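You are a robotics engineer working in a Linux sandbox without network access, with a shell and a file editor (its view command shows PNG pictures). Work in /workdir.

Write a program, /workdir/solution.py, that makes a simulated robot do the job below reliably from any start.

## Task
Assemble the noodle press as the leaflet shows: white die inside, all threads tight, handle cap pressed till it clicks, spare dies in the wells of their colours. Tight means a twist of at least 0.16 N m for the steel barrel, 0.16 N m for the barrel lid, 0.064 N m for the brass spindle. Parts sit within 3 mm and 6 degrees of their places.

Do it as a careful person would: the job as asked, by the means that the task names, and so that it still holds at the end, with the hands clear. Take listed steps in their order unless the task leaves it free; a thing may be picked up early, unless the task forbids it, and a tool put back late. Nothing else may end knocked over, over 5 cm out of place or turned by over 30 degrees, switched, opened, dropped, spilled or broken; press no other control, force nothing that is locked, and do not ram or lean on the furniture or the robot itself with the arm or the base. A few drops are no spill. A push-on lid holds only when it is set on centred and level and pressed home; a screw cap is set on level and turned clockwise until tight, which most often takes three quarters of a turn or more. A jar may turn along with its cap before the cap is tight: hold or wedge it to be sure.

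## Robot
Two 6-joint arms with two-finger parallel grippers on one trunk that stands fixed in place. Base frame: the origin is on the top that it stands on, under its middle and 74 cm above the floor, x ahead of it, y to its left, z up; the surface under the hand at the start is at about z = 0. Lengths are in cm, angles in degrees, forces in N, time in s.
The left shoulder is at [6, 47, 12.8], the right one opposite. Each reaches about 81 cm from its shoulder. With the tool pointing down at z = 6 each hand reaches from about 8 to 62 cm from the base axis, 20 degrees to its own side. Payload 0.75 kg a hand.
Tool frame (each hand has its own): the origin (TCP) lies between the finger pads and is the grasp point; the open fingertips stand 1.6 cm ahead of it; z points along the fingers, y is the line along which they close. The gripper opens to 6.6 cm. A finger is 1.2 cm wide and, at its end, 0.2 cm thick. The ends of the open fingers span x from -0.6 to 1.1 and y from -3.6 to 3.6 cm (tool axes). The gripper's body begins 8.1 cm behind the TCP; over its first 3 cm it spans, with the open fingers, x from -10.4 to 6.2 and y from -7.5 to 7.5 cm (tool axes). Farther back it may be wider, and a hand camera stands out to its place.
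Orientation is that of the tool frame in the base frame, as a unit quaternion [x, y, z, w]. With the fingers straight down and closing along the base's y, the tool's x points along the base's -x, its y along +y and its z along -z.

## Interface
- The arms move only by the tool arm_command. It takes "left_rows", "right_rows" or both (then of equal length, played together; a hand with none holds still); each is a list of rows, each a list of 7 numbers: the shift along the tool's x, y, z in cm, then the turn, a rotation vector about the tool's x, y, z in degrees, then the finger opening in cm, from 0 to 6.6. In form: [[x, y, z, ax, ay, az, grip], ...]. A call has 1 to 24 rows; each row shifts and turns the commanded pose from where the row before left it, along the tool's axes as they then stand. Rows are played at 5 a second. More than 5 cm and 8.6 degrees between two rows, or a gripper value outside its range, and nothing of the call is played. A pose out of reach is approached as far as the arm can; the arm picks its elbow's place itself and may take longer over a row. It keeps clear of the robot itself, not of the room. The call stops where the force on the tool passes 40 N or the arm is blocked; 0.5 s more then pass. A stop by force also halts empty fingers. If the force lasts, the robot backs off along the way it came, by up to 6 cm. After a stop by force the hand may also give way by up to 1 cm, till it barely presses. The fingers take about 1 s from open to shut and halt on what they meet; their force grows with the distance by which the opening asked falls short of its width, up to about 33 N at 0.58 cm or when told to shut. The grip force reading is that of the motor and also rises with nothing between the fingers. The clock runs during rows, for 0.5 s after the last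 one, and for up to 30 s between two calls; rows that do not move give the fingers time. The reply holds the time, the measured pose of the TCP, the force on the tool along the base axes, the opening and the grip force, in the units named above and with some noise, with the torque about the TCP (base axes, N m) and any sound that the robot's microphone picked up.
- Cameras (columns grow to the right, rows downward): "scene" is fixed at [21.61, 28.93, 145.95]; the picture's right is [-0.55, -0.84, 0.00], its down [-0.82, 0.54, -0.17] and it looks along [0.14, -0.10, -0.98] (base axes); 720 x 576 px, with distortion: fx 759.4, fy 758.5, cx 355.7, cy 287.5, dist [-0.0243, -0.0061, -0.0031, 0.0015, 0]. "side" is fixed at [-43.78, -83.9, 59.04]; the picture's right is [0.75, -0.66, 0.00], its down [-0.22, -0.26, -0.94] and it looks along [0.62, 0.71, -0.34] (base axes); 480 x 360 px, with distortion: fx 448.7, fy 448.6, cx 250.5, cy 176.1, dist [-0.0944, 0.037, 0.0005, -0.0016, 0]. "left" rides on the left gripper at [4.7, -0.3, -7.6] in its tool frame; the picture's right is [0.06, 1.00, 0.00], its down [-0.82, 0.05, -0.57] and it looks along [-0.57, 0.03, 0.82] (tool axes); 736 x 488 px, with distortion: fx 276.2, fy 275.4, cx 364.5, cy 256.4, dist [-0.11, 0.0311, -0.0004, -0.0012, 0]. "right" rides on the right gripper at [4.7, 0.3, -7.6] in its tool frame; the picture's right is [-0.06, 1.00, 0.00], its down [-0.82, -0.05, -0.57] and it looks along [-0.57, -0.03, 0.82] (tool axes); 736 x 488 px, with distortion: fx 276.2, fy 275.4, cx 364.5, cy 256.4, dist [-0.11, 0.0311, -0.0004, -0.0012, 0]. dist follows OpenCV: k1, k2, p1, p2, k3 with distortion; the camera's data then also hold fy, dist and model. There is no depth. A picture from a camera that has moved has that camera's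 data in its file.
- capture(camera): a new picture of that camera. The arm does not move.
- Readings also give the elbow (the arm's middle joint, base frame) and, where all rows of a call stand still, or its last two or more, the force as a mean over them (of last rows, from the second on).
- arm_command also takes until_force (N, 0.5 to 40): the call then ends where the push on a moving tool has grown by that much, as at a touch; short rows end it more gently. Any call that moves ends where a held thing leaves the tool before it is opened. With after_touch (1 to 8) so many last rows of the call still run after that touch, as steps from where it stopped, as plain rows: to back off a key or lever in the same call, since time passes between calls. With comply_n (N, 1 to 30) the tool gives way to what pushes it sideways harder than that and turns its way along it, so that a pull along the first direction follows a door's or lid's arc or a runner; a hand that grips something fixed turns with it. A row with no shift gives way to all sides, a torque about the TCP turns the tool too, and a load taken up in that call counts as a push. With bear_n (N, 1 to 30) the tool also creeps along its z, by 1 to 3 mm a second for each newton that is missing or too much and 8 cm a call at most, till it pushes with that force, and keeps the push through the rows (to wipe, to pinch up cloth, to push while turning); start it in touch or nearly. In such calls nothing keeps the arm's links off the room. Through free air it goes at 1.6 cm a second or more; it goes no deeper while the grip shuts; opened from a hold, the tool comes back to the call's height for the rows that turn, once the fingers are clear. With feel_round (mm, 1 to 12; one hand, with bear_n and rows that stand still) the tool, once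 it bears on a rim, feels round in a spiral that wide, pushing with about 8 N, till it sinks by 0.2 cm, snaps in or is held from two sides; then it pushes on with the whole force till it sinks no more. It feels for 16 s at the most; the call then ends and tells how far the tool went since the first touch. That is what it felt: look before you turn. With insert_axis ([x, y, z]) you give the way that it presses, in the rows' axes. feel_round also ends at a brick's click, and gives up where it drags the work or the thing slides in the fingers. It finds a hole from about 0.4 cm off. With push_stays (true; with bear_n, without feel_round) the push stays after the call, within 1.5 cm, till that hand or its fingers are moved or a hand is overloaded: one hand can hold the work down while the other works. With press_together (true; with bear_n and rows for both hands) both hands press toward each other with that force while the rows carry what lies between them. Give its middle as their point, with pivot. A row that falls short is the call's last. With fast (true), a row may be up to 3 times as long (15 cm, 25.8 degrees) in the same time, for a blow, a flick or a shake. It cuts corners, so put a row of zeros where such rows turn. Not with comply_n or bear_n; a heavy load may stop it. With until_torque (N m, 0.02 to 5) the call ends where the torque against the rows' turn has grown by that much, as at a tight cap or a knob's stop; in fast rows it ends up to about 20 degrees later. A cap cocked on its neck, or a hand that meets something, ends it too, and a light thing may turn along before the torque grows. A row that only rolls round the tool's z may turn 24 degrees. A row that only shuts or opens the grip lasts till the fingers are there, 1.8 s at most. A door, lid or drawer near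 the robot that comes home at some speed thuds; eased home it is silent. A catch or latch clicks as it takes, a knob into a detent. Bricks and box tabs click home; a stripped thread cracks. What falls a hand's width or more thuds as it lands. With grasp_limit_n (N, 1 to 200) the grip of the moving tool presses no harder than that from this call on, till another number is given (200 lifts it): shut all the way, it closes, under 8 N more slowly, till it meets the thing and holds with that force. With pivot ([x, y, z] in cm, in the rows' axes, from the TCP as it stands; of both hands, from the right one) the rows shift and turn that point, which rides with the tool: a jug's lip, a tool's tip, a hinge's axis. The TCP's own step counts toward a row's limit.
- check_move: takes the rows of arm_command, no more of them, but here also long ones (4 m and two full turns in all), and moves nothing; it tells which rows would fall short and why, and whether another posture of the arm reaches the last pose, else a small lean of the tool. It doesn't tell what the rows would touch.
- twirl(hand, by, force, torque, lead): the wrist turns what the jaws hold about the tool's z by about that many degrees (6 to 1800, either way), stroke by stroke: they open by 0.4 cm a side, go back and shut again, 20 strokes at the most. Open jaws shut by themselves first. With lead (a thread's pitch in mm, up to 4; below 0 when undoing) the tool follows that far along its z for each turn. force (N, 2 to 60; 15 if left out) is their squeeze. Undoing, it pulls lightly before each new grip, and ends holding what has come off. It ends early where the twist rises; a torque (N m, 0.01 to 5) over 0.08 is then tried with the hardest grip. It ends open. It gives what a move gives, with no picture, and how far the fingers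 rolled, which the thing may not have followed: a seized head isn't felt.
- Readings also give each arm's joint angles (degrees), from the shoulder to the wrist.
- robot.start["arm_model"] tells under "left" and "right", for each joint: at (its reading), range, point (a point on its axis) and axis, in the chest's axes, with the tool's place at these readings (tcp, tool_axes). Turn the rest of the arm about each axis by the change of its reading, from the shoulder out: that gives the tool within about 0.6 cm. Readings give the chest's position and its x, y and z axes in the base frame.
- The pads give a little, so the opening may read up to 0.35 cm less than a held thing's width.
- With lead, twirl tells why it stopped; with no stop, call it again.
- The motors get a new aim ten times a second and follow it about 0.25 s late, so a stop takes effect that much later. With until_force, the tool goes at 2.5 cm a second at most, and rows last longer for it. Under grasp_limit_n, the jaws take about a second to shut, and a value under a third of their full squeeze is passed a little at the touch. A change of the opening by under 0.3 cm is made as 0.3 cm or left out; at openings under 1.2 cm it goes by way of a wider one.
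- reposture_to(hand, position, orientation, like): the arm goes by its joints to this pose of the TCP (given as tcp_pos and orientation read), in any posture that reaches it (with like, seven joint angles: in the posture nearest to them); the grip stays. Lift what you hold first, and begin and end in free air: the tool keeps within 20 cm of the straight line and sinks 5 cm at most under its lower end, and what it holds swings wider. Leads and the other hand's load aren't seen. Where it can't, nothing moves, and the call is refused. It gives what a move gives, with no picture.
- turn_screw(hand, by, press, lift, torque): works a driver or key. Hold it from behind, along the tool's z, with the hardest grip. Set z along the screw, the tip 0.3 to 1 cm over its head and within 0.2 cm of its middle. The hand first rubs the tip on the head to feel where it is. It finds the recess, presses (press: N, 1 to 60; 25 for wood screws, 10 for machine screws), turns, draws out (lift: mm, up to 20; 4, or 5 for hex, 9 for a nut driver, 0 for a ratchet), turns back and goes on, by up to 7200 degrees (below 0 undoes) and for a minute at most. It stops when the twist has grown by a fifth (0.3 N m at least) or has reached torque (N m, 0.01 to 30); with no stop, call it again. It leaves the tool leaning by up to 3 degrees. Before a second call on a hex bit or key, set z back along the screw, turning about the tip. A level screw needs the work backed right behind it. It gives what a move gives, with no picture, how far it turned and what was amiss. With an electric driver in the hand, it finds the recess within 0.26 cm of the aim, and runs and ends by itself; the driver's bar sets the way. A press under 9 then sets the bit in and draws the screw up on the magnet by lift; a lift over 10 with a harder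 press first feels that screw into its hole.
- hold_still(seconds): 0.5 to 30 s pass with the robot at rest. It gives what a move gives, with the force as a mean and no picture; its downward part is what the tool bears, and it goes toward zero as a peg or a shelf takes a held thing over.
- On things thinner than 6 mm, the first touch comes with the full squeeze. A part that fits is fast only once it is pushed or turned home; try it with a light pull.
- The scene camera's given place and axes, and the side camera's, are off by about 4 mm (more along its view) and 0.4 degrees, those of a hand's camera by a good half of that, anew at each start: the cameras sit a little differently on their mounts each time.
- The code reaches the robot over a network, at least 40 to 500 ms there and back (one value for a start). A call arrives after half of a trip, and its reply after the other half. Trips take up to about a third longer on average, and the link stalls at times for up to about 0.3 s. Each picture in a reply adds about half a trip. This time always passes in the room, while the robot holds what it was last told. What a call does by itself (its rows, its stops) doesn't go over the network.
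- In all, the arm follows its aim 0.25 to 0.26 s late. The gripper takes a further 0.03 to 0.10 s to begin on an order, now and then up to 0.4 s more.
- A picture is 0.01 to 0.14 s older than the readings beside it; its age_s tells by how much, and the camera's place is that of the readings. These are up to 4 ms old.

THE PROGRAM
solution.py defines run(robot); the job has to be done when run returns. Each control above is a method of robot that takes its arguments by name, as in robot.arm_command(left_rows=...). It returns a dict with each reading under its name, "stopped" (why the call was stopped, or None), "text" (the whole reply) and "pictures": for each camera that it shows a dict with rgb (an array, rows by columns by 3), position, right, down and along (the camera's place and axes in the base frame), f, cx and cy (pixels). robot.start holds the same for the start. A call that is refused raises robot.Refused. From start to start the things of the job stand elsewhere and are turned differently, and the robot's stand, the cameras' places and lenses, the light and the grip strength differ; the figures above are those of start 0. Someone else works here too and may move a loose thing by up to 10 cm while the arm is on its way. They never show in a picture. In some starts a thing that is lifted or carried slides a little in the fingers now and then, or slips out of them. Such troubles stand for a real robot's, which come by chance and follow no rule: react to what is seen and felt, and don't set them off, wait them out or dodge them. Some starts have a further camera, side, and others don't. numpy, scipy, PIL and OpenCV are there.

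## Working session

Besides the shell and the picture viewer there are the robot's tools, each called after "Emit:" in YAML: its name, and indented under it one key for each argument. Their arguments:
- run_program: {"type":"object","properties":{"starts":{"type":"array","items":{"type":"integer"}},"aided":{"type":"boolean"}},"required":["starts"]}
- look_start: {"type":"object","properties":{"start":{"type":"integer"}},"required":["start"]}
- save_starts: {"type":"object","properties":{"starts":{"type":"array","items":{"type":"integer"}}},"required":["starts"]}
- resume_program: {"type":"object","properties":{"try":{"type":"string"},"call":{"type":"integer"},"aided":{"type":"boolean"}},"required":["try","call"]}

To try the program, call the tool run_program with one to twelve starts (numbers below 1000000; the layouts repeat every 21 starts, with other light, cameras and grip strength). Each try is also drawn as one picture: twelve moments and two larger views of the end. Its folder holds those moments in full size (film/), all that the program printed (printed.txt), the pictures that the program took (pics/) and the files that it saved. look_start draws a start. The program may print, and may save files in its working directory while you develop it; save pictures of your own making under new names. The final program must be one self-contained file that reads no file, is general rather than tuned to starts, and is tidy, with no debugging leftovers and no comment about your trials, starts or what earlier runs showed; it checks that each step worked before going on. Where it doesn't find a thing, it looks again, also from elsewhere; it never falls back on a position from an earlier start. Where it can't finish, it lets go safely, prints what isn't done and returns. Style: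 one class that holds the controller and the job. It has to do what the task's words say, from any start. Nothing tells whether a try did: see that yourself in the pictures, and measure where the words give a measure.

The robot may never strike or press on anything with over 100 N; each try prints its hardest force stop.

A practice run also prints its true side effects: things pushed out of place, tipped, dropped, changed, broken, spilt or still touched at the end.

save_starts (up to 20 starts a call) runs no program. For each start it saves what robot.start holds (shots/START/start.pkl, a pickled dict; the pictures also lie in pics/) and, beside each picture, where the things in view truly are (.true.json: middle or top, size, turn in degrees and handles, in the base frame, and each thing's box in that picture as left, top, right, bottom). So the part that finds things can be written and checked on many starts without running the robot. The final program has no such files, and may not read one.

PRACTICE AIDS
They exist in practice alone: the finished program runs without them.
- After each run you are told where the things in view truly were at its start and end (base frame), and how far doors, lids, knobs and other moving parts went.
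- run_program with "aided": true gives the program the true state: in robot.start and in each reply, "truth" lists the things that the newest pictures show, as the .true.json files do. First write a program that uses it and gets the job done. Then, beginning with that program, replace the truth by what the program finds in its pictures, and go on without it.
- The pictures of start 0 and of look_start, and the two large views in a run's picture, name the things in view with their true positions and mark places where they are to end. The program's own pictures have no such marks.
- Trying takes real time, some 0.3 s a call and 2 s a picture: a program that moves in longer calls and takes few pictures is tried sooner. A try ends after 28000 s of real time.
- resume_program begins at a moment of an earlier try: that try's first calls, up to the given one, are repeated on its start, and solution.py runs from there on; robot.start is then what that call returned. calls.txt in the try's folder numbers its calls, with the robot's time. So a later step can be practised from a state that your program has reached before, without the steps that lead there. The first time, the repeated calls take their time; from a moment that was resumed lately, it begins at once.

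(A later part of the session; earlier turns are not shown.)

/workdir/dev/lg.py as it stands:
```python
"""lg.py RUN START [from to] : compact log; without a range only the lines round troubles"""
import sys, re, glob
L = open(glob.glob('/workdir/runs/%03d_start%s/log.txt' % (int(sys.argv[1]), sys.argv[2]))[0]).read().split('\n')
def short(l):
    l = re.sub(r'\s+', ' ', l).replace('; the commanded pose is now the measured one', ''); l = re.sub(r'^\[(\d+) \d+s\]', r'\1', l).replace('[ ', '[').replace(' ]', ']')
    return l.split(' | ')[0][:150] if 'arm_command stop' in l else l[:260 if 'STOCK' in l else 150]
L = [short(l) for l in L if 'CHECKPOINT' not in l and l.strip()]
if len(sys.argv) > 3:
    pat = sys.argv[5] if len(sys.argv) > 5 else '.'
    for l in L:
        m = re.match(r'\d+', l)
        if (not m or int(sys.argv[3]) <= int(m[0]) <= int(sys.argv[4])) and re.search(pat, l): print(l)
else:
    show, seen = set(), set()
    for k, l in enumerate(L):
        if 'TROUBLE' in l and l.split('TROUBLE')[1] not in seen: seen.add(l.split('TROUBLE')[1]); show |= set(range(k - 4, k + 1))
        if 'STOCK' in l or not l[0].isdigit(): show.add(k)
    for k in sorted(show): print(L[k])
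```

Emit:
run_program:
  starts: [1020,2050,3059,4068,5077,6086,7095,8104,9113,10130,11135,12145]

```text
start 1020: the program ran to its end; ended at 1970 s after 882 calls; force stops 0; side effects: none; picture: runs/032_start1020/film.png
truly, at the start (base frame, cm): noodle bowl middle [43.5, 28.3, 3.3], turned -90.0 degrees; steel pillar middle [39.8, 49.6, 0.9], turned 177.0 degrees; steel pillar middle [31.5, 33.5, 4.7], turned -118.0 degrees; press bridge middle [40.5, 40.8, 2.1], turned 0.0 degrees; white noodle die middle [15.5, 30.0, 1.4], turned 90.0 degrees; red noodle die middle [23.5, 1.9, 2.0], turned -4.0 degrees; green noodle die middle [29.2, -21.4, 2.0], turned -15.0 degrees; yellow noodle die middle [31.0, -28.9, 1.7], turned 82.0 degrees; orange piston middle [16.2, 36.6, 2.6], turned 52.0 degrees; cross handle middle [44.3, -27.3, 1.8], turned 40.0 degrees; steel barrel middle [24.6, 34.0, 4.1], turned 2.0 degrees; barrel lid middle [50.3, -11.1, 2.4], turned -113.0 degrees; brass spindle middle [20.1, -5.0, 2.5], turned -18.0 degrees; handle cap middle [36.2, -5.3, 2.0], turned 171.0 degrees; press foot middle [39.1, 8.8, 2.6], turned -90.0 degrees; pastry board middle [34.5, 8.8, 1.7], turned -90.0 degrees
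truly, at the end (base frame, cm): noodle bowl middle [42.1, 8.6, 4.7], turned 83.0 degrees; steel pillar middle [42.1, 16.3, 6.2], turned 126.0 degrees; steel pillar middle [42.0, 1.1, 6.2], turned 53.0 degrees; press bridge middle [42.1, 8.6, 9.3], turned 90.0 degrees; white noodle die middle [42.2, 8.5, 10.3], turned -20.0 degrees; red noodle die middle [33.3, 15.2, 3.4], turned -51.0 degrees; green noodle die middle [33.3, 8.8, 3.4], turned -133.0 degrees; yellow noodle die middle [33.2, 2.2, 3.4], turned -176.0 degrees; orange piston middle [42.2, 8.6, 13.0], turned -53.0 degrees; cross handle middle [42.0, 8.6, 19.5], turned 75.0 degrees; steel barrel middle [42.1, 8.6, 12.4], turned 30.0 degrees; barrel lid middle [42.1, 8.6, 15.6], turned -174.0 degrees; brass spindle middle [42.1, 8.6, 17.9], turned -164.0 degrees; handle cap middle [42.1, 8.6, 20.9], turned -176.0 degrees; yellow t-shirt middle [31.6, -41.2, 1.2], its own corners (two of the hem, then the upper outer ends) [[19.1, -34.1, 0.2], [20.4, -33.8, 1.2], [29.2, -42.2, 1.6], [29.7, -43.8, 0.5]], the middle of its top edge [21.8, -48.3, 0.9], 25% lying open; noodle press leaflet middle [62.0, 38.8, 13.3], turned -90.0 degrees
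The press is assembled.
real 3274 robot 1970 calls 882

start 2050: the program ran to its end; ended at 2343 s after 935 calls; force stops 0; side effects: none; picture: runs/032_start2050/film.png
truly, at the start (base frame, cm): noodle bowl middle [43.5, 28.3, 3.3], turned -90.0 degrees; steel pillar middle [31.5, 24.8, 4.7], turned -90.0 degrees; steel pillar middle [43.7, 48.5, 3.5], turned -135.0 degrees; press bridge middle [36.6, 40.3, 2.1], turned -9.0 degrees; white noodle die middle [21.0, 45.7, 2.0], turned -157.0 degrees; red noodle die middle [45.6, -22.6, 2.0], turned 158.0 degrees; green noodle die middle [22.4, 8.4, 2.0], turned -106.0 degrees; yellow noodle die middle [28.9, -23.5, 2.0], turned -15.0 degrees; orange piston middle [15.1, 30.1, 2.4], turned 72.0 degrees; cross handle middle [32.8, -15.5, 1.8], turned -33.0 degrees; steel barrel middle [16.0, 21.5, 3.7], turned 144.0 degrees; barrel lid middle [48.9, -7.6, 2.4], turned -16.0 degrees; brass spindle middle [34.0, -5.2, 2.5], turned -38.0 degrees; handle cap middle [25.9, 2.9, 2.0], turned -159.0 degrees; pastry board middle [34.5, 8.8, 1.7], turned -90.0 degrees; press foot middle [39.1, 8.8, 2.6], turned -90.0 degrees
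truly, at the end (base frame, cm): noodle bowl middle [42.1, 8.6, 4.7], turned 156.0 degrees; steel pillar middle [42.2, 16.3, 6.2], turned -27.0 degrees; steel pillar middle [42.0, 1.1, 6.2], turned -100.0 degrees; press bridge middle [42.0, 8.6, 9.3], turned 90.0 degrees; white noodle die middle [42.0, 8.6, 10.3], turned -53.0 degrees; red noodle die middle [33.3, 15.4, 3.4], turned 61.0 degrees; green noodle die middle [33.3, 8.7, 3.4], turned 43.0 degrees; yellow noodle die middle [33.1, 2.2, 3.4], turned 133.0 degrees; orange piston middle [41.9, 8.6, 13.0], turned -138.0 degrees; cross handle middle [42.0, 8.6, 19.5], turned 61.0 degrees; steel barrel middle [42.0, 8.6, 12.4], turned -167.0 degrees; barrel lid middle [42.0, 8.6, 15.6], turned 39.0 degrees; brass spindle middle [42.0, 8.6, 17.9], turned -179.0 degrees; handle cap middle [42.0, 8.6, 20.9], turned -50.0 degrees; yellow t-shirt middle [31.6, -41.2, 1.2], its own corners (two of the hem, then the upper outer ends) [[19.1, -34.1, 0.2], [20.4, -33.8, 1.2], [29.2, -42.2, 1.6], [29.7, -43.8, 0.5]], the middle of its top edge [21.8, -48.3, 0.9], 25% lying open; noodle press leaflet middle [61.9, 38.8, 13.3], turned -90.0 degrees
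Trouble: the pillar does not sit in its place.
Trouble: the piston is not where it was.
The press is assembled.
real 3823 robot 2343 calls 935

start 3059: the program ran to its end; ended at 2228 s after 845 calls; force stops 0; side effects: none; picture: runs/032_start3059/film.png
truly, at the start (base frame, cm): noodle bowl middle [39.8, 29.2, 3.3], turned -179.0 degrees; steel pillar middle [27.1, 49.7, 3.5], turned -165.0 degrees; steel pillar middle [29.5, 41.6, 4.7], turned 160.0 degrees; press bridge middle [39.7, 45.6, 2.1], turned 97.0 degrees; white noodle die middle [21.5, 29.1, 2.0], turned -64.0 degrees; red noodle die middle [44.4, -21.7, 2.0], turned -150.0 degrees; green noodle die middle [16.7, -8.7, 1.7], turned 94.0 degrees; yellow noodle die middle [23.8, 8.0, 2.0], turned 35.0 degrees; orange piston middle [14.8, 21.4, 1.9], turned -153.0 degrees; cross handle middle [31.8, -18.4, 1.8], turned 157.0 degrees; steel barrel middle [21.7, 43.6, 4.1], turned 66.0 degrees; barrel lid middle [52.7, -11.8, 2.0], turned 68.0 degrees; brass spindle middle [26.4, -7.7, 2.5], turned -10.0 degrees; handle cap middle [24.3, 1.6, 2.0], turned 163.0 degrees; pastry board middle [34.5, 8.8, 1.7], turned -90.0 degrees; press foot middle [39.1, 8.8, 2.6], turned -90.0 degrees
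truly, at the end (base frame, cm): noodle bowl middle [42.1, 9.0, 4.7], turned 171.0 degrees; steel pillar middle [42.0, 16.4, 6.2], turned 124.0 degrees; steel pillar middle [42.0, 1.2, 6.2], turned -114.0 degrees; press bridge middle [42.0, 8.8, 9.3], turned 90.0 degrees; white noodle die middle [42.0, 8.8, 10.3], turned -40.0 degrees; red noodle die middle [33.3, 15.5, 3.4], turned 105.0 degrees; green noodle die middle [33.2, 9.0, 3.4], turned -100.0 degrees; yellow noodle die middle [33.1, 2.3, 3.4], turned -45.0 degrees; cross handle middle [41.9, 8.8, 19.5], turned 95.0 degrees; steel barrel middle [42.0, 8.8, 12.4], turned 135.0 degrees; barrel lid middle [42.0, 8.8, 15.6], turned 130.0 degrees; brass spindle middle [42.0, 8.8, 17.9], turned 96.0 degrees; handle cap middle [42.0, 8.8, 20.9], turned 148.0 degrees; yellow t-shirt middle [31.6, -41.2, 1.2], its own corners (two of the hem, then the upper outer ends) [[19.1, -34.1, 0.2], [20.4, -33.8, 1.2], [29.2, -42.2, 1.6], [29.7, -43.8, 0.5]], the middle of its top edge [21.8, -48.3, 0.9], 25% lying open; noodle press leaflet middle [61.9, 38.8, 13.3], turned -90.0 degrees; pastry board middle [34.5, 8.8, 1.7], turned -90.0 degrees
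Trouble: the fingers do not get round the lid.
The press is assembled.
real 3411 robot 2228 calls 845

start 4068: the program ran to its end; ended at 2040 s after 951 calls; force stops 0; side effects: none; picture: runs/032_start4068/film.png
truly, at the start (base frame, cm): noodle bowl middle [43.5, 28.3, 3.3], turned -90.0 degrees; steel pillar middle [35.4, 23.9, 4.7], turned -127.0 degrees; steel pillar middle [35.5, 34.1, 4.7], turned -139.0 degrees; press bridge middle [38.6, 46.7, 2.0], turned -86.0 degrees; white noodle die middle [27.2, 33.5, 2.0], turned -80.0 degrees; red noodle die middle [30.8, -28.9, 1.7], turned -177.0 degrees; green noodle die middle [21.3, -8.8, 2.0], turned 85.0 degrees; yellow noodle die middle [27.8, -15.4, 2.0], turned 117.0 degrees; orange piston middle [29.2, 47.9, 1.9], turned 80.0 degrees; cross handle middle [44.3, -27.1, 1.8], turned 16.0 degrees; steel barrel middle [14.4, 23.3, 3.5], turned -75.0 degrees; barrel lid middle [52.3, -10.3, 2.1], turned -79.0 degrees; brass spindle middle [50.1, -19.1, 2.5], turned 116.0 degrees; handle cap middle [41.9, -18.6, 2.0], turned 42.0 degrees; press foot middle [39.1, 8.8, 2.6], turned -90.0 degrees; pastry board middle [34.5, 8.8, 1.7], turned -90.0 degrees
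truly, at the end (base frame, cm): noodle bowl middle [42.1, 8.7, 4.7], turned 164.0 degrees; steel pillar middle [42.2, 16.3, 6.2], turned 104.0 degrees; steel pillar middle [42.1, 1.1, 6.2], turned -70.0 degrees; press bridge middle [42.2, 8.7, 9.3], turned -90.0 degrees; white noodle die middle [42.2, 8.6, 10.3], turned -24.0 degrees; red noodle die middle [33.3, 15.2, 3.4], turned -79.0 degrees; green noodle die middle [33.3, 8.7, 3.4], turned -116.0 degrees; yellow noodle die middle [33.3, 2.1, 3.4], turned -146.0 degrees; orange piston middle [42.1, 8.7, 13.0], turned 15.0 degrees; cross handle middle [42.2, 8.6, 19.5], turned -107.0 degrees; steel barrel middle [42.2, 8.7, 12.4], turned -31.0 degrees; barrel lid middle [42.2, 8.7, 15.6], turned 155.0 degrees; brass spindle middle [42.2, 8.7, 17.9], turned 133.0 degrees; handle cap middle [42.2, 8.7, 20.9], turned 6.0 degrees; yellow t-shirt middle [31.6, -41.1, 1.2], its own corners (two of the hem, then the upper outer ends) [[19.1, -34.1, 0.2], [20.4, -33.7, 1.2], [29.2, -42.2, 1.6], [29.7, -43.8, 0.5]], the middle of its top edge [21.9, -48.3, 0.9], 25% lying open; noodle press leaflet middle [61.9, 38.8, 13.3], turned -90.0 degrees
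Trouble: the spindle is not where it was.
Trouble: the cap is not where it was.
Trouble: the red die does not sit in its place.
Trouble: the yellow die does not sit in its place.
The press is assembled.
real 3341 robot 2040 calls 951

start 5077: the program ran to its end; ended at 2313 s after 998 calls; force stops 0; side effects: none; picture: runs/032_start5077/film.png
truly, at the start (base frame, cm): noodle bowl middle [43.5, 28.3, 3.3], turned -90.0 degrees; steel pillar middle [30.0, 48.2, 3.5], turned 161.0 degrees; steel pillar middle [34.8, 25.1, 4.7], turned 177.0 degrees; press bridge middle [43.5, 44.8, 2.1], turned 114.0 degrees; white noodle die middle [19.0, 43.7, 2.0], turned -104.0 degrees; red noodle die middle [24.4, 9.2, 2.0], turned -156.0 degrees; green noodle die middle [52.1, -7.5, 1.8], turned 96.0 degrees; yellow noodle die middle [20.0, -10.1, 2.0], turned -126.0 degrees; orange piston middle [22.5, 29.2, 3.1], turned 75.0 degrees; cross handle middle [44.1, -22.9, 1.8], turned 152.0 degrees; steel barrel middle [16.1, 22.3, 3.8], turned -2.0 degrees; barrel lid middle [27.3, -25.7, 2.4], turned -42.0 degrees; brass spindle middle [30.4, -16.0, 2.5], turned 116.0 degrees; handle cap middle [41.1, -3.8, 2.0], turned -64.0 degrees; press foot middle [39.1, 8.8, 2.6], turned -90.0 degrees; pastry board middle [34.5, 8.8, 1.7], turned -90.0 degrees
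truly, at the end (base frame, cm): noodle bowl middle [42.2, 8.7, 4.7], turned -99.0 degrees; steel pillar middle [42.1, 16.5, 6.2], turned -142.0 degrees; steel pillar middle [42.1, 1.2, 6.2], turned -24.0 degrees; press bridge middle [42.1, 8.8, 9.3], turned 90.0 degrees; white noodle die middle [42.1, 8.7, 10.3], turned -8.0 degrees; red noodle die middle [33.4, 15.4, 3.4], turned -178.0 degrees; green noodle die middle [33.3, 9.0, 3.4], turned 82.0 degrees; yellow noodle die middle [33.3, 2.4, 3.4], turned 83.0 degrees; orange piston middle [42.2, 8.8, 13.0], turned 177.0 degrees; cross handle middle [42.1, 8.8, 19.5], turned -87.0 degrees; steel barrel middle [42.1, 8.8, 12.4], turned 59.0 degrees; barrel lid middle [42.1, 8.8, 15.6], turned 39.0 degrees; brass spindle middle [42.1, 8.8, 17.9], turned 92.0 degrees; handle cap middle [42.1, 8.8, 20.9], turned 0.0 degrees; yellow t-shirt middle [31.6, -41.2, 1.2], its own corners (two of the hem, then the upper outer ends) [[19.1, -34.1, 0.2], [20.4, -33.8, 1.2], [29.2, -42.2, 1.6], [29.7, -43.8, 0.5]], the middle of its top edge [21.8, -48.3, 0.9], 25% lying open; noodle press leaflet middle [61.9, 38.8, 13.3], turned -90.0 degrees
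Trouble: the bowl is not where it was.
Trouble: the yellow die does not sit in its place.
The press is assembled.
real 3670 robot 2313 calls 998

start 6086: the program ran to its end; ended at 1997 s after 909 calls; force stops 0; side effects: none; picture: runs/032_start6086/film.png
truly, at the start (base frame, cm): noodle bowl middle [43.5, 28.3, 3.3], turned -90.0 degrees; steel pillar middle [36.8, 50.7, 3.5], turned 10.0 degrees; steel pillar middle [35.5, 35.2, 4.7], turned 32.0 degrees; press bridge middle [40.5, 40.8, 2.1], turned 0.0 degrees; white noodle die middle [16.6, 37.3, 1.6], turned -104.0 degrees; red noodle die middle [22.1, 6.9, 2.0], turned 8.0 degrees; green noodle die middle [50.9, -14.2, 2.0], turned -12.0 degrees; yellow noodle die middle [52.0, -4.3, 1.8], turned 180.0 degrees; orange piston middle [22.6, 27.8, 3.1], turned 34.0 degrees; cross handle middle [48.6, -28.4, 1.8], turned -37.0 degrees; steel barrel middle [20.6, 47.2, 3.8], turned 81.0 degrees; barrel lid middle [31.0, -14.9, 2.4], turned 16.0 degrees; brass spindle middle [33.0, -23.8, 2.5], turned -28.0 degrees; handle cap middle [22.8, -2.2, 2.0], turned 119.0 degrees; press foot middle [39.1, 8.8, 2.6], turned -90.0 degrees; pastry board middle [34.5, 8.8, 1.7], turned -90.0 degrees
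truly, at the end (base frame, cm): noodle bowl middle [42.0, 8.8, 4.7], turned 126.0 degrees; steel pillar middle [42.1, 16.4, 6.2], turned 33.0 degrees; steel pillar middle [42.1, 1.2, 6.2], turned -170.0 degrees; press bridge middle [42.1, 8.8, 9.3], turned -90.0 degrees; white noodle die middle [42.0, 8.8, 10.3], turned 27.0 degrees; red noodle die middle [33.2, 15.4, 3.4], turned -72.0 degrees; green noodle die middle [33.2, 8.8, 3.4], turned -134.0 degrees; yellow noodle die middle [33.3, 2.3, 3.4], turned 141.0 degrees; orange piston middle [42.0, 8.9, 13.0], turned 122.0 degrees; cross handle middle [42.1, 8.7, 19.5], turned 111.0 degrees; steel barrel middle [42.1, 8.8, 12.4], turned 176.0 degrees; barrel lid middle [42.1, 8.8, 15.6], turned -5.0 degrees; brass spindle middle [42.1, 8.8, 17.9], turned -70.0 degrees; handle cap middle [42.1, 8.8, 20.9], turned -166.0 degrees; yellow t-shirt middle [31.6, -41.1, 1.2], its own corners (two of the hem, then the upper outer ends) [[19.1, -34.1, 0.2], [20.4, -33.7, 1.2], [29.2, -42.2, 1.6], [29.7, -43.8, 0.5]], the middle of its top edge [21.9, -48.3, 0.9], 25% lying open; noodle press leaflet middle [61.9, 38.8, 13.3], turned -90.0 degrees
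Trouble: the left arm was stopped in row 4 (left hand): the held thing left the tool; the commanded pose is now the measured one.
The press is assembled.
real 3301 robot 1997 calls 909

start 7095: the program ran to its end; ended at 1936 s after 894 calls; force stops 0; side effects: none; picture: runs/032_start7095/film.png
truly, at the start (base frame, cm): noodle bowl middle [44.1, 31.6, 3.3], turned 99.0 degrees; steel pillar middle [33.9, 22.4, 4.7], turned -50.0 degrees; steel pillar middle [34.1, 35.0, 4.7], turned 103.0 degrees; press bridge middle [40.6, 49.3, 0.9], turned 15.0 degrees; white noodle die middle [19.6, 47.0, 1.5], turned 37.0 degrees; red noodle die middle [24.9, 8.2, 2.0], turned 24.0 degrees; green noodle die middle [36.4, -11.8, 2.0], turned 55.0 degrees; yellow noodle die middle [43.5, -29.2, 1.6], turned 58.0 degrees; orange piston middle [16.0, 25.9, 2.6], turned 12.0 degrees; cross handle middle [52.7, -21.4, 1.4], turned 124.0 degrees; steel barrel middle [13.8, 34.1, 2.9], turned -126.0 degrees; barrel lid middle [48.1, -9.1, 2.4], turned 42.0 degrees; brass spindle middle [23.2, -3.2, 2.5], turned -71.0 degrees; handle cap middle [29.7, -22.9, 2.0], turned 50.0 degrees; press foot middle [39.1, 8.8, 2.6], turned -90.0 degrees; pastry board middle [34.5, 8.8, 1.7], turned -90.0 degrees
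truly, at the end (base frame, cm): noodle bowl middle [42.0, 8.8, 4.7], turned -52.0 degrees; steel pillar middle [42.0, 16.4, 6.2], turned -37.0 degrees; steel pillar middle [42.1, 1.2, 6.2], turned 170.0 degrees; press bridge middle [42.1, 8.8, 9.3], turned -90.0 degrees; white noodle die middle [42.0, 8.8, 10.3], turned 97.0 degrees; red noodle die middle [33.2, 15.4, 3.4], turned -26.0 degrees; green noodle die middle [33.2, 8.9, 3.4], turned -66.0 degrees; yellow noodle die middle [33.3, 2.2, 3.4], turned 162.0 degrees; orange piston middle [42.1, 8.8, 13.0], turned -154.0 degrees; cross handle middle [42.1, 8.8, 19.5], turned 120.0 degrees; steel barrel middle [42.1, 8.8, 12.4], turned 127.0 degrees; barrel lid middle [42.1, 8.8, 15.6], turned 139.0 degrees; brass spindle middle [42.1, 8.8, 17.9], turned 118.0 degrees; handle cap middle [42.1, 8.8, 20.9], turned 56.0 degrees; yellow t-shirt middle [31.6, -41.2, 1.2], its own corners (two of the hem, then the upper outer ends) [[19.1, -34.1, 0.2], [20.4, -33.8, 1.2], [29.2, -42.2, 1.6], [29.7, -43.8, 0.5]], the middle of its top edge [21.8, -48.3, 0.9], 25% lying open; noodle press leaflet middle [61.9, 38.8, 13.3], turned -90.0 degrees
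Trouble: the bowl is not where it was.
The press is assembled.
real 2969 robot 1936 calls 894

start 8104: the program ran to its end; ended at 3260 s after 1445 calls; force stops 1, the hardest at 41 N; side effects: none; picture: runs/032_start8104/film.png
truly, at the start (base frame, cm): noodle bowl middle [44.3, 28.6, 3.3], turned 81.0 degrees; steel pillar middle [30.6, 27.1, 4.7], turned 43.0 degrees; steel pillar middle [33.5, 50.1, 0.9], turned -175.0 degrees; press bridge middle [40.5, 40.8, 2.1], turned 0.0 degrees; white noodle die middle [22.5, 45.3, 2.0], turned 173.0 degrees; red noodle die middle [52.3, -23.8, 1.7], turned 46.0 degrees; green noodle die middle [48.8, -8.9, 2.0], turned 172.0 degrees; yellow noodle die middle [38.1, -6.4, 2.0], turned -92.0 degrees; orange piston middle [20.3, 32.2, 3.1], turned 54.0 degrees; cross handle middle [33.0, -26.4, 1.8], turned -75.0 degrees; steel barrel middle [13.5, 23.6, 2.9], turned 10.0 degrees; barrel lid middle [43.7, -27.1, 2.4], turned -13.0 degrees; brass spindle middle [50.4, 3.3, 2.5], turned 100.0 degrees; handle cap middle [26.0, 1.8, 2.0], turned -118.0 degrees; press foot middle [39.1, 8.8, 2.6], turned -90.0 degrees; pastry board middle [34.5, 8.8, 1.7], turned -90.0 degrees
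truly, at the end (base frame, cm): noodle bowl middle [42.4, 7.9, 4.7], turned -72.0 degrees; steel pillar middle [42.2, 0.4, 6.2], turned 114.0 degrees; steel pillar middle [42.4, 15.6, 6.2], turned -56.0 degrees; press bridge middle [42.3, 8.0, 9.3], turned 89.0 degrees; white noodle die middle [42.4, 8.0, 10.3], turned 67.0 degrees; red noodle die middle [33.5, 14.7, 3.4], turned 78.0 degrees; green noodle die middle [33.5, 8.0, 3.4], turned 49.0 degrees; yellow noodle die middle [33.4, 1.4, 3.4], turned 55.0 degrees; orange piston middle [42.4, 7.9, 13.0], turned -157.0 degrees; cross handle middle [42.3, 8.0, 19.5], turned 77.0 degrees; steel barrel middle [42.3, 8.0, 12.4], turned 90.0 degrees; barrel lid middle [42.3, 8.0, 15.6], turned 69.0 degrees; brass spindle middle [42.3, 8.0, 17.9], turned 77.0 degrees; handle cap middle [42.3, 8.0, 20.9], turned -41.0 degrees; yellow t-shirt middle [31.6, -41.1, 1.2], its own corners (two of the hem, then the upper outer ends) [[19.1, -34.1, 0.2], [20.4, -33.7, 1.2], [29.2, -42.2, 1.6], [29.7, -43.8, 0.5]], the middle of its top edge [21.9, -48.3, 0.9], 25% lying open; noodle press leaflet middle [62.0, 39.4, 13.3], turned -90.0 degrees
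Trouble: the pillar has slid in the fingers.
While putting back: the left arm was stopped in row 10 (left hand): the force on the tool passed its limit at 41 N (the readings are from after the stop); the commanded pose is now the measured one.
Trouble: the pillar is not where it was.
Trouble: the pillar does not sit in its place.
Trouble: the pillar does not sit in its place.
Trouble: the left arm was stopped in row 7 (left hand): the held thing left the tool; the commanded pose is now the measured one.
Trouble: the fingers do not get round the spindle.
Trouble: the spindle does not go into its place.
The press is assembled.
real 5202 robot 3260 calls 1445

start 9113: the program ran to its end; ended at 1946 s after 909 calls; force stops 0; side effects: none; picture: runs/032_start9113/film.png
truly, at the start (base frame, cm): noodle bowl middle [43.5, 28.3, 3.3], turned -90.0 degrees; steel pillar middle [27.5, 50.2, 3.5], turned -57.0 degrees; steel pillar middle [37.4, 46.3, 3.5], turned 14.0 degrees; press bridge middle [40.5, 40.8, 2.1], turned 0.0 degrees; white noodle die middle [16.0, 33.5, 1.5], turned -42.0 degrees; red noodle die middle [31.6, -28.1, 2.0], turned -77.0 degrees; green noodle die middle [22.4, -1.3, 2.0], turned 46.0 degrees; yellow noodle die middle [23.2, 7.7, 2.0], turned 137.0 degrees; orange piston middle [21.3, 42.0, 3.1], turned -30.0 degrees; cross handle middle [45.3, -28.3, 1.8], turned -94.0 degrees; steel barrel middle [14.4, 23.2, 2.9], turned 133.0 degrees; barrel lid middle [46.8, -11.9, 2.4], turned -127.0 degrees; brass spindle middle [50.6, -22.5, 2.5], turned -169.0 degrees; handle cap middle [36.7, -22.2, 2.0], turned -52.0 degrees; press foot middle [39.1, 8.8, 2.6], turned -90.0 degrees; pastry board middle [34.5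, 8.8, 1.7], turned -90.0 degrees
truly, at the end (base frame, cm): noodle bowl middle [42.2, 8.9, 4.7], turned 102.0 degrees; steel pillar middle [42.2, 16.4, 6.2], turned 34.0 degrees; steel pillar middle [42.1, 1.2, 6.2], turned -119.0 degrees; press bridge middle [42.2, 8.8, 9.3], turned 90.0 degrees; white noodle die middle [42.2, 8.8, 10.3], turned 169.0 degrees; red noodle die middle [33.3, 15.4, 3.4], turned -122.0 degrees; green noodle die middle [33.4, 8.8, 3.4], turned -128.0 degrees; yellow noodle die middle [33.4, 2.2, 3.4], turned 35.0 degrees; orange piston middle [42.2, 8.8, 13.0], turned -119.0 degrees; cross handle middle [42.2, 8.8, 19.5], turned -86.0 degrees; steel barrel middle [42.2, 8.8, 12.4], turned -153.0 degrees; barrel lid middle [42.2, 8.8, 15.6], turned -94.0 degrees; brass spindle middle [42.2, 8.8, 17.9], turned 94.0 degrees; handle cap middle [42.2, 8.8, 20.9], turned 144.0 degrees; yellow t-shirt middle [31.6, -41.2, 1.2], its own corners (two of the hem, then the upper outer ends) [[19.1, -34.1, 0.2], [20.4, -33.8, 1.2], [29.2, -42.2, 1.6], [29.7, -43.8, 0.5]], the middle of its top edge [21.8, -48.3, 0.9], 25% lying open; noodle press leaflet middle [61.9, 38.8, 13.3], turned -90.0 degrees
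Trouble: the green die does not sit in its place.
The press is assembled.
real 2975 robot 1946 calls 909

start 10130: the program ran to its end; ended at 2064 s after 952 calls; force stops 0; side effects: none; picture: runs/032_start10130/film.png
truly, at the start (base frame, cm): noodle bowl middle [43.5, 28.3, 3.3], turned -90.0 degrees; steel pillar middle [32.5, 23.0, 4.7], turned -2.0 degrees; steel pillar middle [35.3, 34.7, 4.7], turned 17.0 degrees; press bridge middle [41.1, 44.3, 2.1], turned -178.0 degrees; white noodle die middle [24.7, 44.5, 2.0], turned 13.0 degrees; red noodle die middle [51.0, -21.4, 2.0], turned 164.0 degrees; green noodle die middle [16.7, -6.6, 1.7], turned 73.0 degrees; yellow noodle die middle [26.1, 0.3, 2.0], turned 61.0 degrees; orange piston middle [20.1, 45.4, 3.1], turned 1.0 degrees; cross handle middle [45.8, -29.9, 0.6], turned 175.0 degrees; steel barrel middle [18.1, 30.4, 4.1], turned -90.0 degrees; barrel lid middle [42.0, -8.7, 2.4], turned -145.0 degrees; brass spindle middle [62.7, 5.9, 1.3], turned -9.0 degrees; handle cap middle [50.6, 2.6, 2.0], turned 145.0 degrees; press foot middle [39.1, 8.8, 2.6], turned -90.0 degrees; pastry board middle [34.5, 8.8, 1.7], turned -90.0 degrees
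truly, at the end (base frame, cm): noodle bowl middle [42.1, 8.9, 4.7], turned 137.0 degrees; steel pillar middle [42.1, 16.4, 6.2], turned 66.0 degrees; steel pillar middle [42.0, 1.2, 6.2], turned -72.0 degrees; press bridge middle [42.1, 8.7, 9.3], turned -91.0 degrees; white noodle die middle [42.1, 8.7, 10.3], turned -15.0 degrees; red noodle die middle [33.3, 15.5, 3.4], turned -66.0 degrees; green noodle die middle [33.1, 8.8, 3.4], turned -97.0 degrees; yellow noodle die middle [33.2, 2.2, 3.4], turned 42.0 degrees; orange piston middle [42.1, 8.8, 13.0], turned -151.0 degrees; cross handle middle [42.1, 8.7, 19.5], turned -98.0 degrees; steel barrel middle [42.1, 8.7, 12.4], turned -115.0 degrees; barrel lid middle [42.1, 8.7, 15.6], turned -31.0 degrees; brass spindle middle [42.1, 8.7, 17.9], turned -35.0 degrees; handle cap middle [42.1, 8.7, 20.9], turned 159.0 degrees; yellow t-shirt middle [31.6, -41.2, 1.2], its own corners (two of the hem, then the upper outer ends) [[19.1, -34.1, 0.2], [20.4, -33.8, 1.2], [29.2, -42.2, 1.6], [29.7, -43.8, 0.5]], the middle of its top edge [21.8, -48.3, 0.9], 25% lying open; noodle press leaflet middle [61.9, 38.8, 13.3], turned -90.0 degrees
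The press is assembled.
real 3114 robot 2064 calls 952

start 11135: the program ran to its end; ended at 2710 s after 1130 calls; force stops 0; side effects: none; picture: runs/032_start11135/film.png
truly, at the start (base frame, cm): noodle bowl middle [43.5, 23.3, 3.3], turned -90.0 degrees; steel pillar middle [35.0, 22.2, 4.7], turned -114.0 degrees; steel pillar middle [35.4, 43.3, 3.5], turned 24.0 degrees; press bridge middle [40.5, 35.8, 2.1], turned 0.0 degrees; white noodle die middle [16.9, 34.2, 1.7], turned 49.0 degrees; red noodle die middle [18.4, -12.2, 2.0], turned 36.0 degrees; green noodle die middle [27.5, -10.8, 2.0], turned 78.0 degrees; yellow noodle die middle [35.0, -10.8, 2.0], turned -175.0 degrees; orange piston middle [25.9, 26.3, 3.1], turned -177.0 degrees; cross handle middle [28.9, -21.3, 1.8], turned 86.0 degrees; steel barrel middle [13.7, 19.6, 2.9], turned -49.0 degrees; barrel lid middle [46.9, -15.5, 2.4], turned -146.0 degrees; brass spindle middle [47.2, -29.9, 2.5], turned 48.0 degrees; handle cap middle [39.8, -35.1, 0.8], turned 55.0 degrees; press foot middle [39.1, 3.8, 2.6], turned -90.0 degrees; pastry board middle [34.5, 3.8, 1.7], turned -90.0 degrees
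truly, at the end (base frame, cm): noodle bowl middle [41.9, 3.7, 4.7], turned -170.0 degrees; steel pillar middle [42.0, -3.8, 6.2], turned 131.0 degrees; steel pillar middle [42.0, 11.4, 6.2], turned 79.0 degrees; press bridge middle [42.0, 3.8, 9.3], turned -90.0 degrees; white noodle die middle [42.1, 3.7, 10.3], turned -112.0 degrees; red noodle die middle [33.3, 10.3, 3.4], turned -174.0 degrees; green noodle die middle [33.2, 3.9, 3.4], turned -136.0 degrees; yellow noodle die middle [33.2, -2.8, 3.4], turned -177.0 degrees; orange piston middle [42.1, 3.7, 13.0], turned -80.0 degrees; cross handle middle [42.0, 3.8, 19.5], turned 108.0 degrees; steel barrel middle [42.0, 3.8, 12.4], turned 120.0 degrees; barrel lid middle [42.0, 3.8, 15.6], turned 108.0 degrees; brass spindle middle [42.0, 3.8, 17.9], turned -132.0 degrees; handle cap middle [42.0, 3.8, 20.9], turned -115.0 degrees; yellow t-shirt middle [31.6, -46.2, 1.2], its own corners (two of the hem, then the upper outer ends) [[19.1, -39.1, 0.2], [20.4, -38.8, 1.2], [29.2, -47.2, 1.6], [29.7, -48.8, 0.5]], the middle of its top edge [21.8, -53.3, 0.9], 25% lying open; noodle press leaflet middle [61.9, 33.8, 13.3], turned -90.0 degrees
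Trouble: the spindle is not where it was.
Trouble: the green die does not sit in its place.
Trouble: the green die does not sit in its place.
The press is assembled.
real 4407 robot 2710 calls 1130

start 12145: the program ran to its end; ended at 1407 s after 495 calls; force stops 0; side effects: none; picture: runs/032_start12145/film.png
truly, at the start (base frame, cm): noodle bowl middle [43.0, 25.6, 3.3], turned -177.0 degrees; steel pillar middle [45.5, 43.4, 3.5], turned 84.0 degrees; steel pillar middle [29.7, 22.4, 4.7], turned -57.0 degrees; press bridge middle [40.5, 35.8, 2.1], turned 0.0 degrees; white noodle die middle [25.6, 35.2, 2.0], turned -74.0 degrees; red noodle die middle [36.7, -29.4, 2.0], turned -111.0 degrees; green noodle die middle [52.7, -17.8, 1.5], turned -109.0 degrees; yellow noodle die middle [28.3, -32.5, 2.0], turned -104.0 degrees; orange piston middle [16.2, 34.6, 2.6], turned -114.0 degrees; cross handle middle [46.9, -28.4, 1.8], turned -6.0 degrees; steel barrel middle [17.7, 18.0, 4.1], turned 98.0 degrees; barrel lid middle [32.5, -21.8, 2.4], turned 93.0 degrees; brass spindle middle [34.8, -14.3, 2.5], turned 88.0 degrees; handle cap middle [25.8, -25.2, 2.0], turned -87.0 degrees; press foot middle [39.1, 3.8, 2.6], turned -90.0 degrees; pastry board middle [34.5, 3.8, 1.7], turned -90.0 degrees
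truly, at the end (base frame, cm): noodle bowl middle [41.8, 3.2, 4.9], turned 60.0 degrees; steel pillar middle [45.5, 43.4, 3.5], turned 84.0 degrees; steel pillar middle [37.2, 6.6, 3.6], turned -75.0 degrees; press bridge middle [40.5, 35.8, 2.1], turned 0.0 degrees; white noodle die middle [25.6, 35.2, 2.0], turned -74.0 degrees; red noodle die middle [36.7, -29.4, 2.0], turned -111.0 degrees; green noodle die middle [52.7, -17.8, 1.5], turned -109.0 degrees; yellow noodle die middle [28.3, -32.5, 2.0], turned -104.0 degrees; orange piston middle [16.2, 34.6, 2.6], turned -115.0 degrees; cross handle middle [46.9, -28.4, 1.8], turned -6.0 degrees; steel barrel middle [17.7, 18.0, 4.1], turned 98.0 degrees; barrel lid middle [32.5, -21.8, 2.4], turned 93.0 degrees; brass spindle middle [34.8, -12.6, 2.5], turned 90.0 degrees; handle cap middle [25.8, -25.2, 2.0], turned -87.0 degrees; yellow t-shirt middle [31.6, -46.1, 1.2], its own corners (two of the hem, then the upper outer ends) [[19.1, -39.1, 0.2], [20.4, -38.7, 1.2], [29.2, -47.2, 1.6], [29.7, -48.8, 0.5]], the middle of its top edge [21.9, -53.3, 0.9], 25% lying open; noodle press leaflet middle [61.9, 33.8, 13.3], turned -90.0 degrees
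Trouble: the pillar does not sit in its place.
Trouble: the pillar is not to be found.
Trouble: the pillar is not where it was.
Trouble: there is no way to grasp the pillar.
Trouble: there is no way to grasp the pillar.
Trouble: there is no way to grasp the pillar.
Trouble: there is no way to grasp the pillar.
Giving up: there is no way to grasp the pillar.
Not done: pillar, pillar, bridge, white die, barrel, piston, lid, spindle, handle, cap, red die, green die, yellow die.
real 1532 robot 1406 calls 495
```

```bash
cd /workdir && cp -r src /tmp/src_run032; cd dev; python3 lg.py 032 12145 0 9999 | awk '/MOUNT pillar/{f=1} f' | grep -v 'view\|RECOVER' | cut -c1-150 | head -50
```

```text
107 MOUNT pillar
107 direct pillar 0.43
108 arm_command None | head pan, tilt: [6.9, 56.0] 
109 take pillar left lean 14.83 0.68 98 [-0.03 -0.06 -0.01 -0.04 0.08 -0.]
110 arm_command None | head pan, tilt: [6.9, 56.0] 
111 arm_command None | head pan, tilt: [6.9, 56.0] 
112 arm_command None | head pan, tilt: [6.9, 56.0] 
113 arm_command None | head pan, tilt: [6.9, 56.0] 
114 arm_command None | head pan, tilt: [6.9, 56.0] 
114 grip pillar -0.10 [-0.05 -0.02 -0.21 0.23 0.04 -0.2]
115 arm_command None | head pan, tilt: [6.9, 56.0] 
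116 arm_command None | head pan, tilt: [6.9, 56.0] 
117 arm_command None | head pan, tilt: [6.9, 56.0] 
118 load 0.77 97 [-0.07 -0.07 0.06 -0.76 0.02 0.05] 7 1.70
118 carrier foot 0.76 353 [-0. -0.04 -0.02 0.54 0.22 -0.43]
119 arm_command None | head pan, tilt: [6.9, 56.0] 
120 arm_command None | head pan, tilt: [6.9, 56.0] 
121 arm_command None | head pan, tilt: [6.9, 56.0] 
122 arm_command None | head pan, tilt: [6.9, 56.0] 
123 arm_command None | head pan, tilt: [6.9, 56.0] 
124 arm_command None | head pan, tilt: [6.9, 56.0] 
125 arm_command None | head pan, tilt: [6.9, 56.0] 
125 over [-0.03 0.02 1.69 0.15 -0.13 0.02] lean 15.00
126 arm_command None | head pan, tilt: [6.9, 56.0] 
126 sink 1.39 [0.03 -0.05 1.62 0.01 -0.35 -0.07] [-3.7 4.6 -2.5]
127 arm_command None | head pan, tilt: [6.9, 56.0] 
127 sink 1.09 [-0.11 -0.02 0.98 -0.07 0.27 -0.03] [1.9 -3.5 -0.1]
128 arm_command None | head pan, tilt: [6.9, 56.0] 
128 sink 0.79 [-0.06 -0.01 0.54 -0.14 0.37 0.1] [0.5 0.3 -1.1]
129 arm_command None | head pan, tilt: [6.9, 56.0] 
129 sink 0.49 [-0.11 0.02 0.05 0.1 0.37 0.2] [4.2 -4.8 -0.1]
130 arm_command None | head pan, tilt: [6.9, 56.0] 
130 sink 0.19 [-0.06 0.02 0.06 0.01 0.16 -0.23] [0. 1. -2.2]
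131 arm_command None | head pan, tilt: [6.9, 56.0] 
131 sink -0.11 [-0.04 -0. -0.02 0.01 0.06 0.18] [-0.8 1.9 -1.5]
132 arm_command None | head pan, tilt: [6.9, 56.0] 
132 sink -0.41 [-0.01 0.03 0.18 0.09 -0.04 0.04] [0. 0.1 1.8]
132 in 0.18
133 load 0.69 97 [-0.01 -0. -0.01 0.22 0.11 -0.14] 7 1.68
133 seated [0.06 0.05 0.18 -0.21 0.01 0.23]
134 arm_command None | head pan, tilt: [6.9, 56.0] 
135 arm_command None | head pan, tilt: [6.9, 56.0] heard: thud {'heard': 'thud'}
136 arm_command None | head pan, tilt: [6.9, 56.0] 
137 carrier foot 0.57 354 [-0.12 -0.49 -0.2 0.75 -0.59 -1.76]
137 sits pillar 0.16 85 0 [0.01 0.25 -0.12 -1.36 -1.11 -0.]
138 arm_command None | head pan, tilt: [6.9, 56.0] 
140 arm_command None | head pan, tilt: [6.9, 56.0] 
141 arm_command None | head pan, tilt: [6.9, 56.0] 
143 arm_command None | head pan, tilt: [6.9, 56.0] 
144 carrier foot 0.49 1238 [-0.05 0.25 0.11 0.54 -0.22 0.92]
```

View /workdir/runs/032_start12145/film.png

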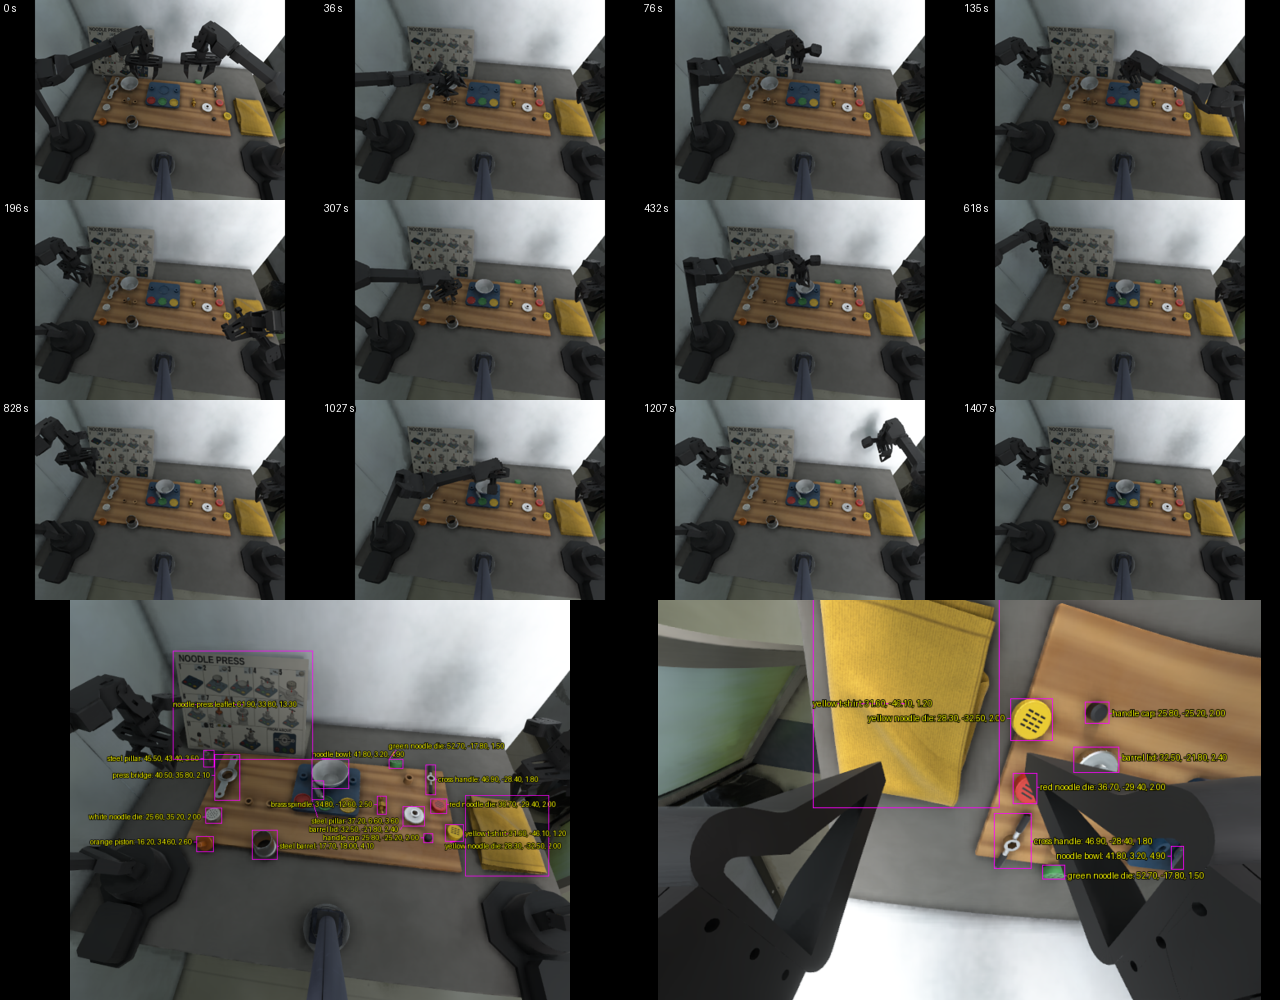

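```bash
cd /workdir/dev; for s in 2050 8104; do echo == $s; python3 lg.py 032 $s 0 9999 | awk '/MOUNT pillar/{f=1} /MOUNT bridge/{f=0} f' | grep -v 'view\|RECOVER\|carrier\|direct\|pan, tilt: [^a-z]*$' | cut -c1-125 | awk '{l[NR]=$0} END{for(i=1;i<=NR;i++) if(l[i]!~/sink/ || l[i+1]!~/sink/ || l[i+2]!~/sink/) print l[i]}' | head -62; done; grep -c thud ../runs/03[02]_*/log.txt | grep -v ':0'
```

```text
== 2050
110 MOUNT pillar
113 take pillar left lean 14.69 0.65 99 [0.06 -0. -0. -0.39 0.04 0.]
120 grip pillar -0.12 [0.08 0.01 -0.04 -0.01 0.38 -0.18]
124 load 0.77 96 [-0.07 -0.07 0. 0.25 0.16 -0.46] 7 1.68
125 over [-0.08 0.05 1.3 0.38 0.5 -0.03] lean 14.78
130 sink -0.20 [-0.13 0.03 -0.02 0.25 0.38 -0.15] [-1.4 0.4 -1.3]
131 sink -0.50 [0.01 0.06 -0.03 0.48 -0.21 -0.17] [1.9 -1.4 6.7]
131 in -0.03
132 load 0.70 79 [-0.02 0.01 -0.03 0.66 1.31 -0.4] 7 1.70
132 seated [-0. 0.07 0.01 -0.39 1.03 -0.04]
136 sits pillar 0.12 95 0 [0.03 -0.02 -0.01 -2.12 -0.56 -0.]
142 sits pillar 0.27 313 0 [-0.18 0.36 0.45 1.3 -1.2 0.]
142 askew pillar 0.38 [0.04 0.03 0.73 -18.2 -8.41 -0.17]
142 TROUBLE the pillar does not sit in its place
144 sits pillar 0.61 86 0 [-0.1 -0.55 -0. 3.31 -1.46 0.]
151 sits pillar 0.29 300 0 [-0.18 0.48 0.01 -2.32 -1.89 -0.]
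151 askew pillar 0.37 [0.04 -0. 0.99 -18.04 -8.84 -0.13]
151 MOUNT pillar
166 find pillar 6 0.42 False
166 find pillar 6 0.71 (array([41.54, 2.73, 6.49]), np.float64(22.31860693358034))
169 take pillar left lean 11.85 0.85 79 [-0.07 0.04 -0.03 0.03 -0.25 0.6]
173 grip pillar -0.12 [0.01 0.07 -0.02 0.02 -0.06 -0.05]
177 load 0.66 81 [0.05 -0.07 -0.01 0.51 -0.24 0.2] 7 1.68
184 over [-0.01 0.07 1.21 -0.03 -0.15 -0.2] lean 15.19
190 sink -0.29 [-0.03 -0.1 -0.01 -0.25 0.25 -0.04] [1.5 -2.3 0.5]
191 sink -0.59 [-0.05 -0.14 -0.01 -0.4 0.23 0.13] [2. -0.7 6.8]
191 in -0.01
192 load 0.69 82 [0.01 -0. -0.04 -0.47 -0.38 -0.3] 7 1.70
192 seated [-0.01 -0.02 0.04 0.06 -0.18 0.21]
196 sits pillar 0.78 93 0 [-0.01 0.03 0.06 0. -0.17 -0.]
196 MOUNT pillar
198 take pillar left lean 0.31 0.68 98 [-0.09 -0.02 -0.03 -0.25 2.4 -0.01]
201 grip pillar -0.10 [0.08 0.02 0. 0.2 -0.12 -0.08]
204 load 0.67 78 [-0.11 -0.07 -0.06 -1.16 -2.71 -0.3] 7 1.70
206 over [-0.01 0.04 1.64 0.03 0.15 -0.1] lean 2.84
212 sink -0.16 [0.02 0.01 -0. -0.17 0.08 0.04] [0.9 -0.6 1.8]
213 sink -0.46 [-0.01 -0.08 -0.01 -0.37 0.2 0.09] [-1.1 1. 1.9]
213 in -0.01
214 load 0.73 77 [-0. -0.01 -0.01 -0.39 -0.05 -0.05] 7 1.70
214 seated [-0.04 -0. -0.01 -0.04 0.06 0.01]
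218 sits pillar 0.76 91 0 [-0.06 0.03 -0.12 -0.66 -0.16 -0.]
== 8104
145 MOUNT pillar
147 take pillar left lean 14.87 0.83 92 [0.01 -0.03 -0.01 0.23 0.03 -0.]
150 grip pillar -0.11 [-0.01 0.08 -0.01 -0.06 -0.24 -0.06]
154 load 0.68 30 [0.16 -0.03 0.12 0.69 -1.43 0.38] 7 0.91
161 over [-0.16 -0.06 2.19 -0.5 0.42 -0.04] lean 16.21
163 sink 1.59 [-0.13 -0.11 2.16 -0.43 0.51 -0.05] [1.5 -1.7 8.7]
164 sink 1.59 [-0.07 -0.06 2.12 -0.35 0.18 0.19] [-3.1 2.6 0.9]
164 in 2.12
167 load 0.71 31 [-0.04 -0.08 0.16 0.27 0.01 -0.22] 7 0.91
169 over [0.01 -0.03 1.95 -0.09 -0.07 0.01] lean 16.21
171 sink 1.35 [-0.09 -0.11 1.92 -0.4 0.48 0.05] [0.6 -1.3 7.6]
172 sink 1.35 [-0.05 -0.04 1.91 -0.39 0.3 -0.02] [-0.1 -1.8 5.7]
172 in 1.91
175 load 0.70 25 [-0.11 -0.01 -0.03 0.29 4.04 0.11] 7 0.91
182 over [0.09 -0.02 1.92 0.12 -0.07 0.06] lean 12.21
184 sink 1.32 [-0.11 -0.02 1.79 -0.1 0.39 0.1] [2.3 -1.9 7.8]
185 sink 1.32 [-0.11 -0.04 1.79 -0.31 0.38 -0.29] [-2.7 1.7 1.5]
185 in 1.79
188 load 0.71 25 [0.04 0. -0.01 0.46 3.81 0.18] 7 0.91
195 over [0.02 -0.08 1.8 -0.21 -0.03 0.25] lean 8.52
197 sink 1.20 [-0.04 -0.23 1.77 -0.61 0.42 0.05] [-2.8 3.7 -0.2]
198 sink 1.20 [0.04 -0.18 1.77 -0.44 0.28 -0.13] [-3.1 3.9 -1.]
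198 in 1.77
201 load 0.62 34 [0.1 -0.03 0.02 0.08 4.43 -0.05] 7 0.91
208 over [-0.01 -0.11 1.76 -0.03 0.1 -0.13] lean 4.32
211 sink 1.16 [-0.03 -0.16 1.77 -0.46 0.3 -0.08] [2.3 -3. 8.5]
212 sink 1.16 [-0.01 -0.11 1.77 -0.45 0.3 0.09] [-2.2 5.1 0.2]
212 in 1.77
215 load 0.57 39 [0.09 0. 0.02 -1.02 2.77 -0.01] 7 0.91
215 TROUBLE the pillar has slid in the fingers
219 load 0.61 40 [-0.06 -0.1 -0.5 0.36 9.31 -0.73] 91 0.91
220 arm_command stopped in row 10 (left hand): the force on the tool passed its limit at 41 N (the readings are from after th
221 arm_command None | stops so far: 1, the hardest at 41 N 
222 arm_command None | stops so far: 1, the hardest at 41 N 
223 arm_command None | stops so far: 1, the hardest at 41 N 
225 arm_command None | stops so far: 1, the hardest at 41 N 
227 arm_command None | stops so far: 1, the hardest at 41 N 
229 arm_command None | stops so far: 1, the hardest at 41 N 
231 arm_command None | stops so far: 1, the hardest at 41 N 
232 arm_command None | stops so far: 1, the hardest at 41 N 
233 find pillar 5 0.58 (array([27.21, 24.49, 2.]), np.float64(89.41062170408529))
233 MOUNT pillar
233 relay 1.74 left [38. 28.5 1.2]
234 arm_command None | stops so far: 1, the hardest at 41 N 
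235 arm_command None | stops so far: 1, the hardest at 41 N 
236 take pillar left lean 44.41 0.10 117 [-0.1 -0.3 0. -0.19 0.18 -0.95]
236 TROUBLE the pillar is not where it was
237 arm_command None | stops so far: 1, the hardest at 41 N 
238 arm_command None | stops so far: 1, the hardest at 41 N 
240 arm_command None | stops so far: 1, the hardest at 41 N 
242 arm_command None | stops so far: 1, the hardest at 41 N 
244 arm_command None | stops so far: 1, the hardest at 41 N 
245 arm_command None | stops so far: 1, the hardest at 41 N 
247 arm_command None | stops so far: 1, the hardest at 41 N 
248 find pillar 5 0.54 (array([22.35, 17.82, 2.44]), np.float64(86.13819311167151))
248 MOUNT pillar
248 relay 1.52 left [24.5 21. 1.2]
249 arm_command None | stops so far: 1, the hardest at 41 N 
250 take pillar left lean 41.14 0.54 117 [-0.34 0.04 -0.12 1.91 -0.86 0.46]
251 arm_command None | stops so far: 1, the hardest at 41 N 
252 arm_command None | stops so far: 1, the hardest at 41 N 
253 arm_command None | stops so far: 1, the hardest at 41 N 
../runs/032_start12145/log.txt:1
```

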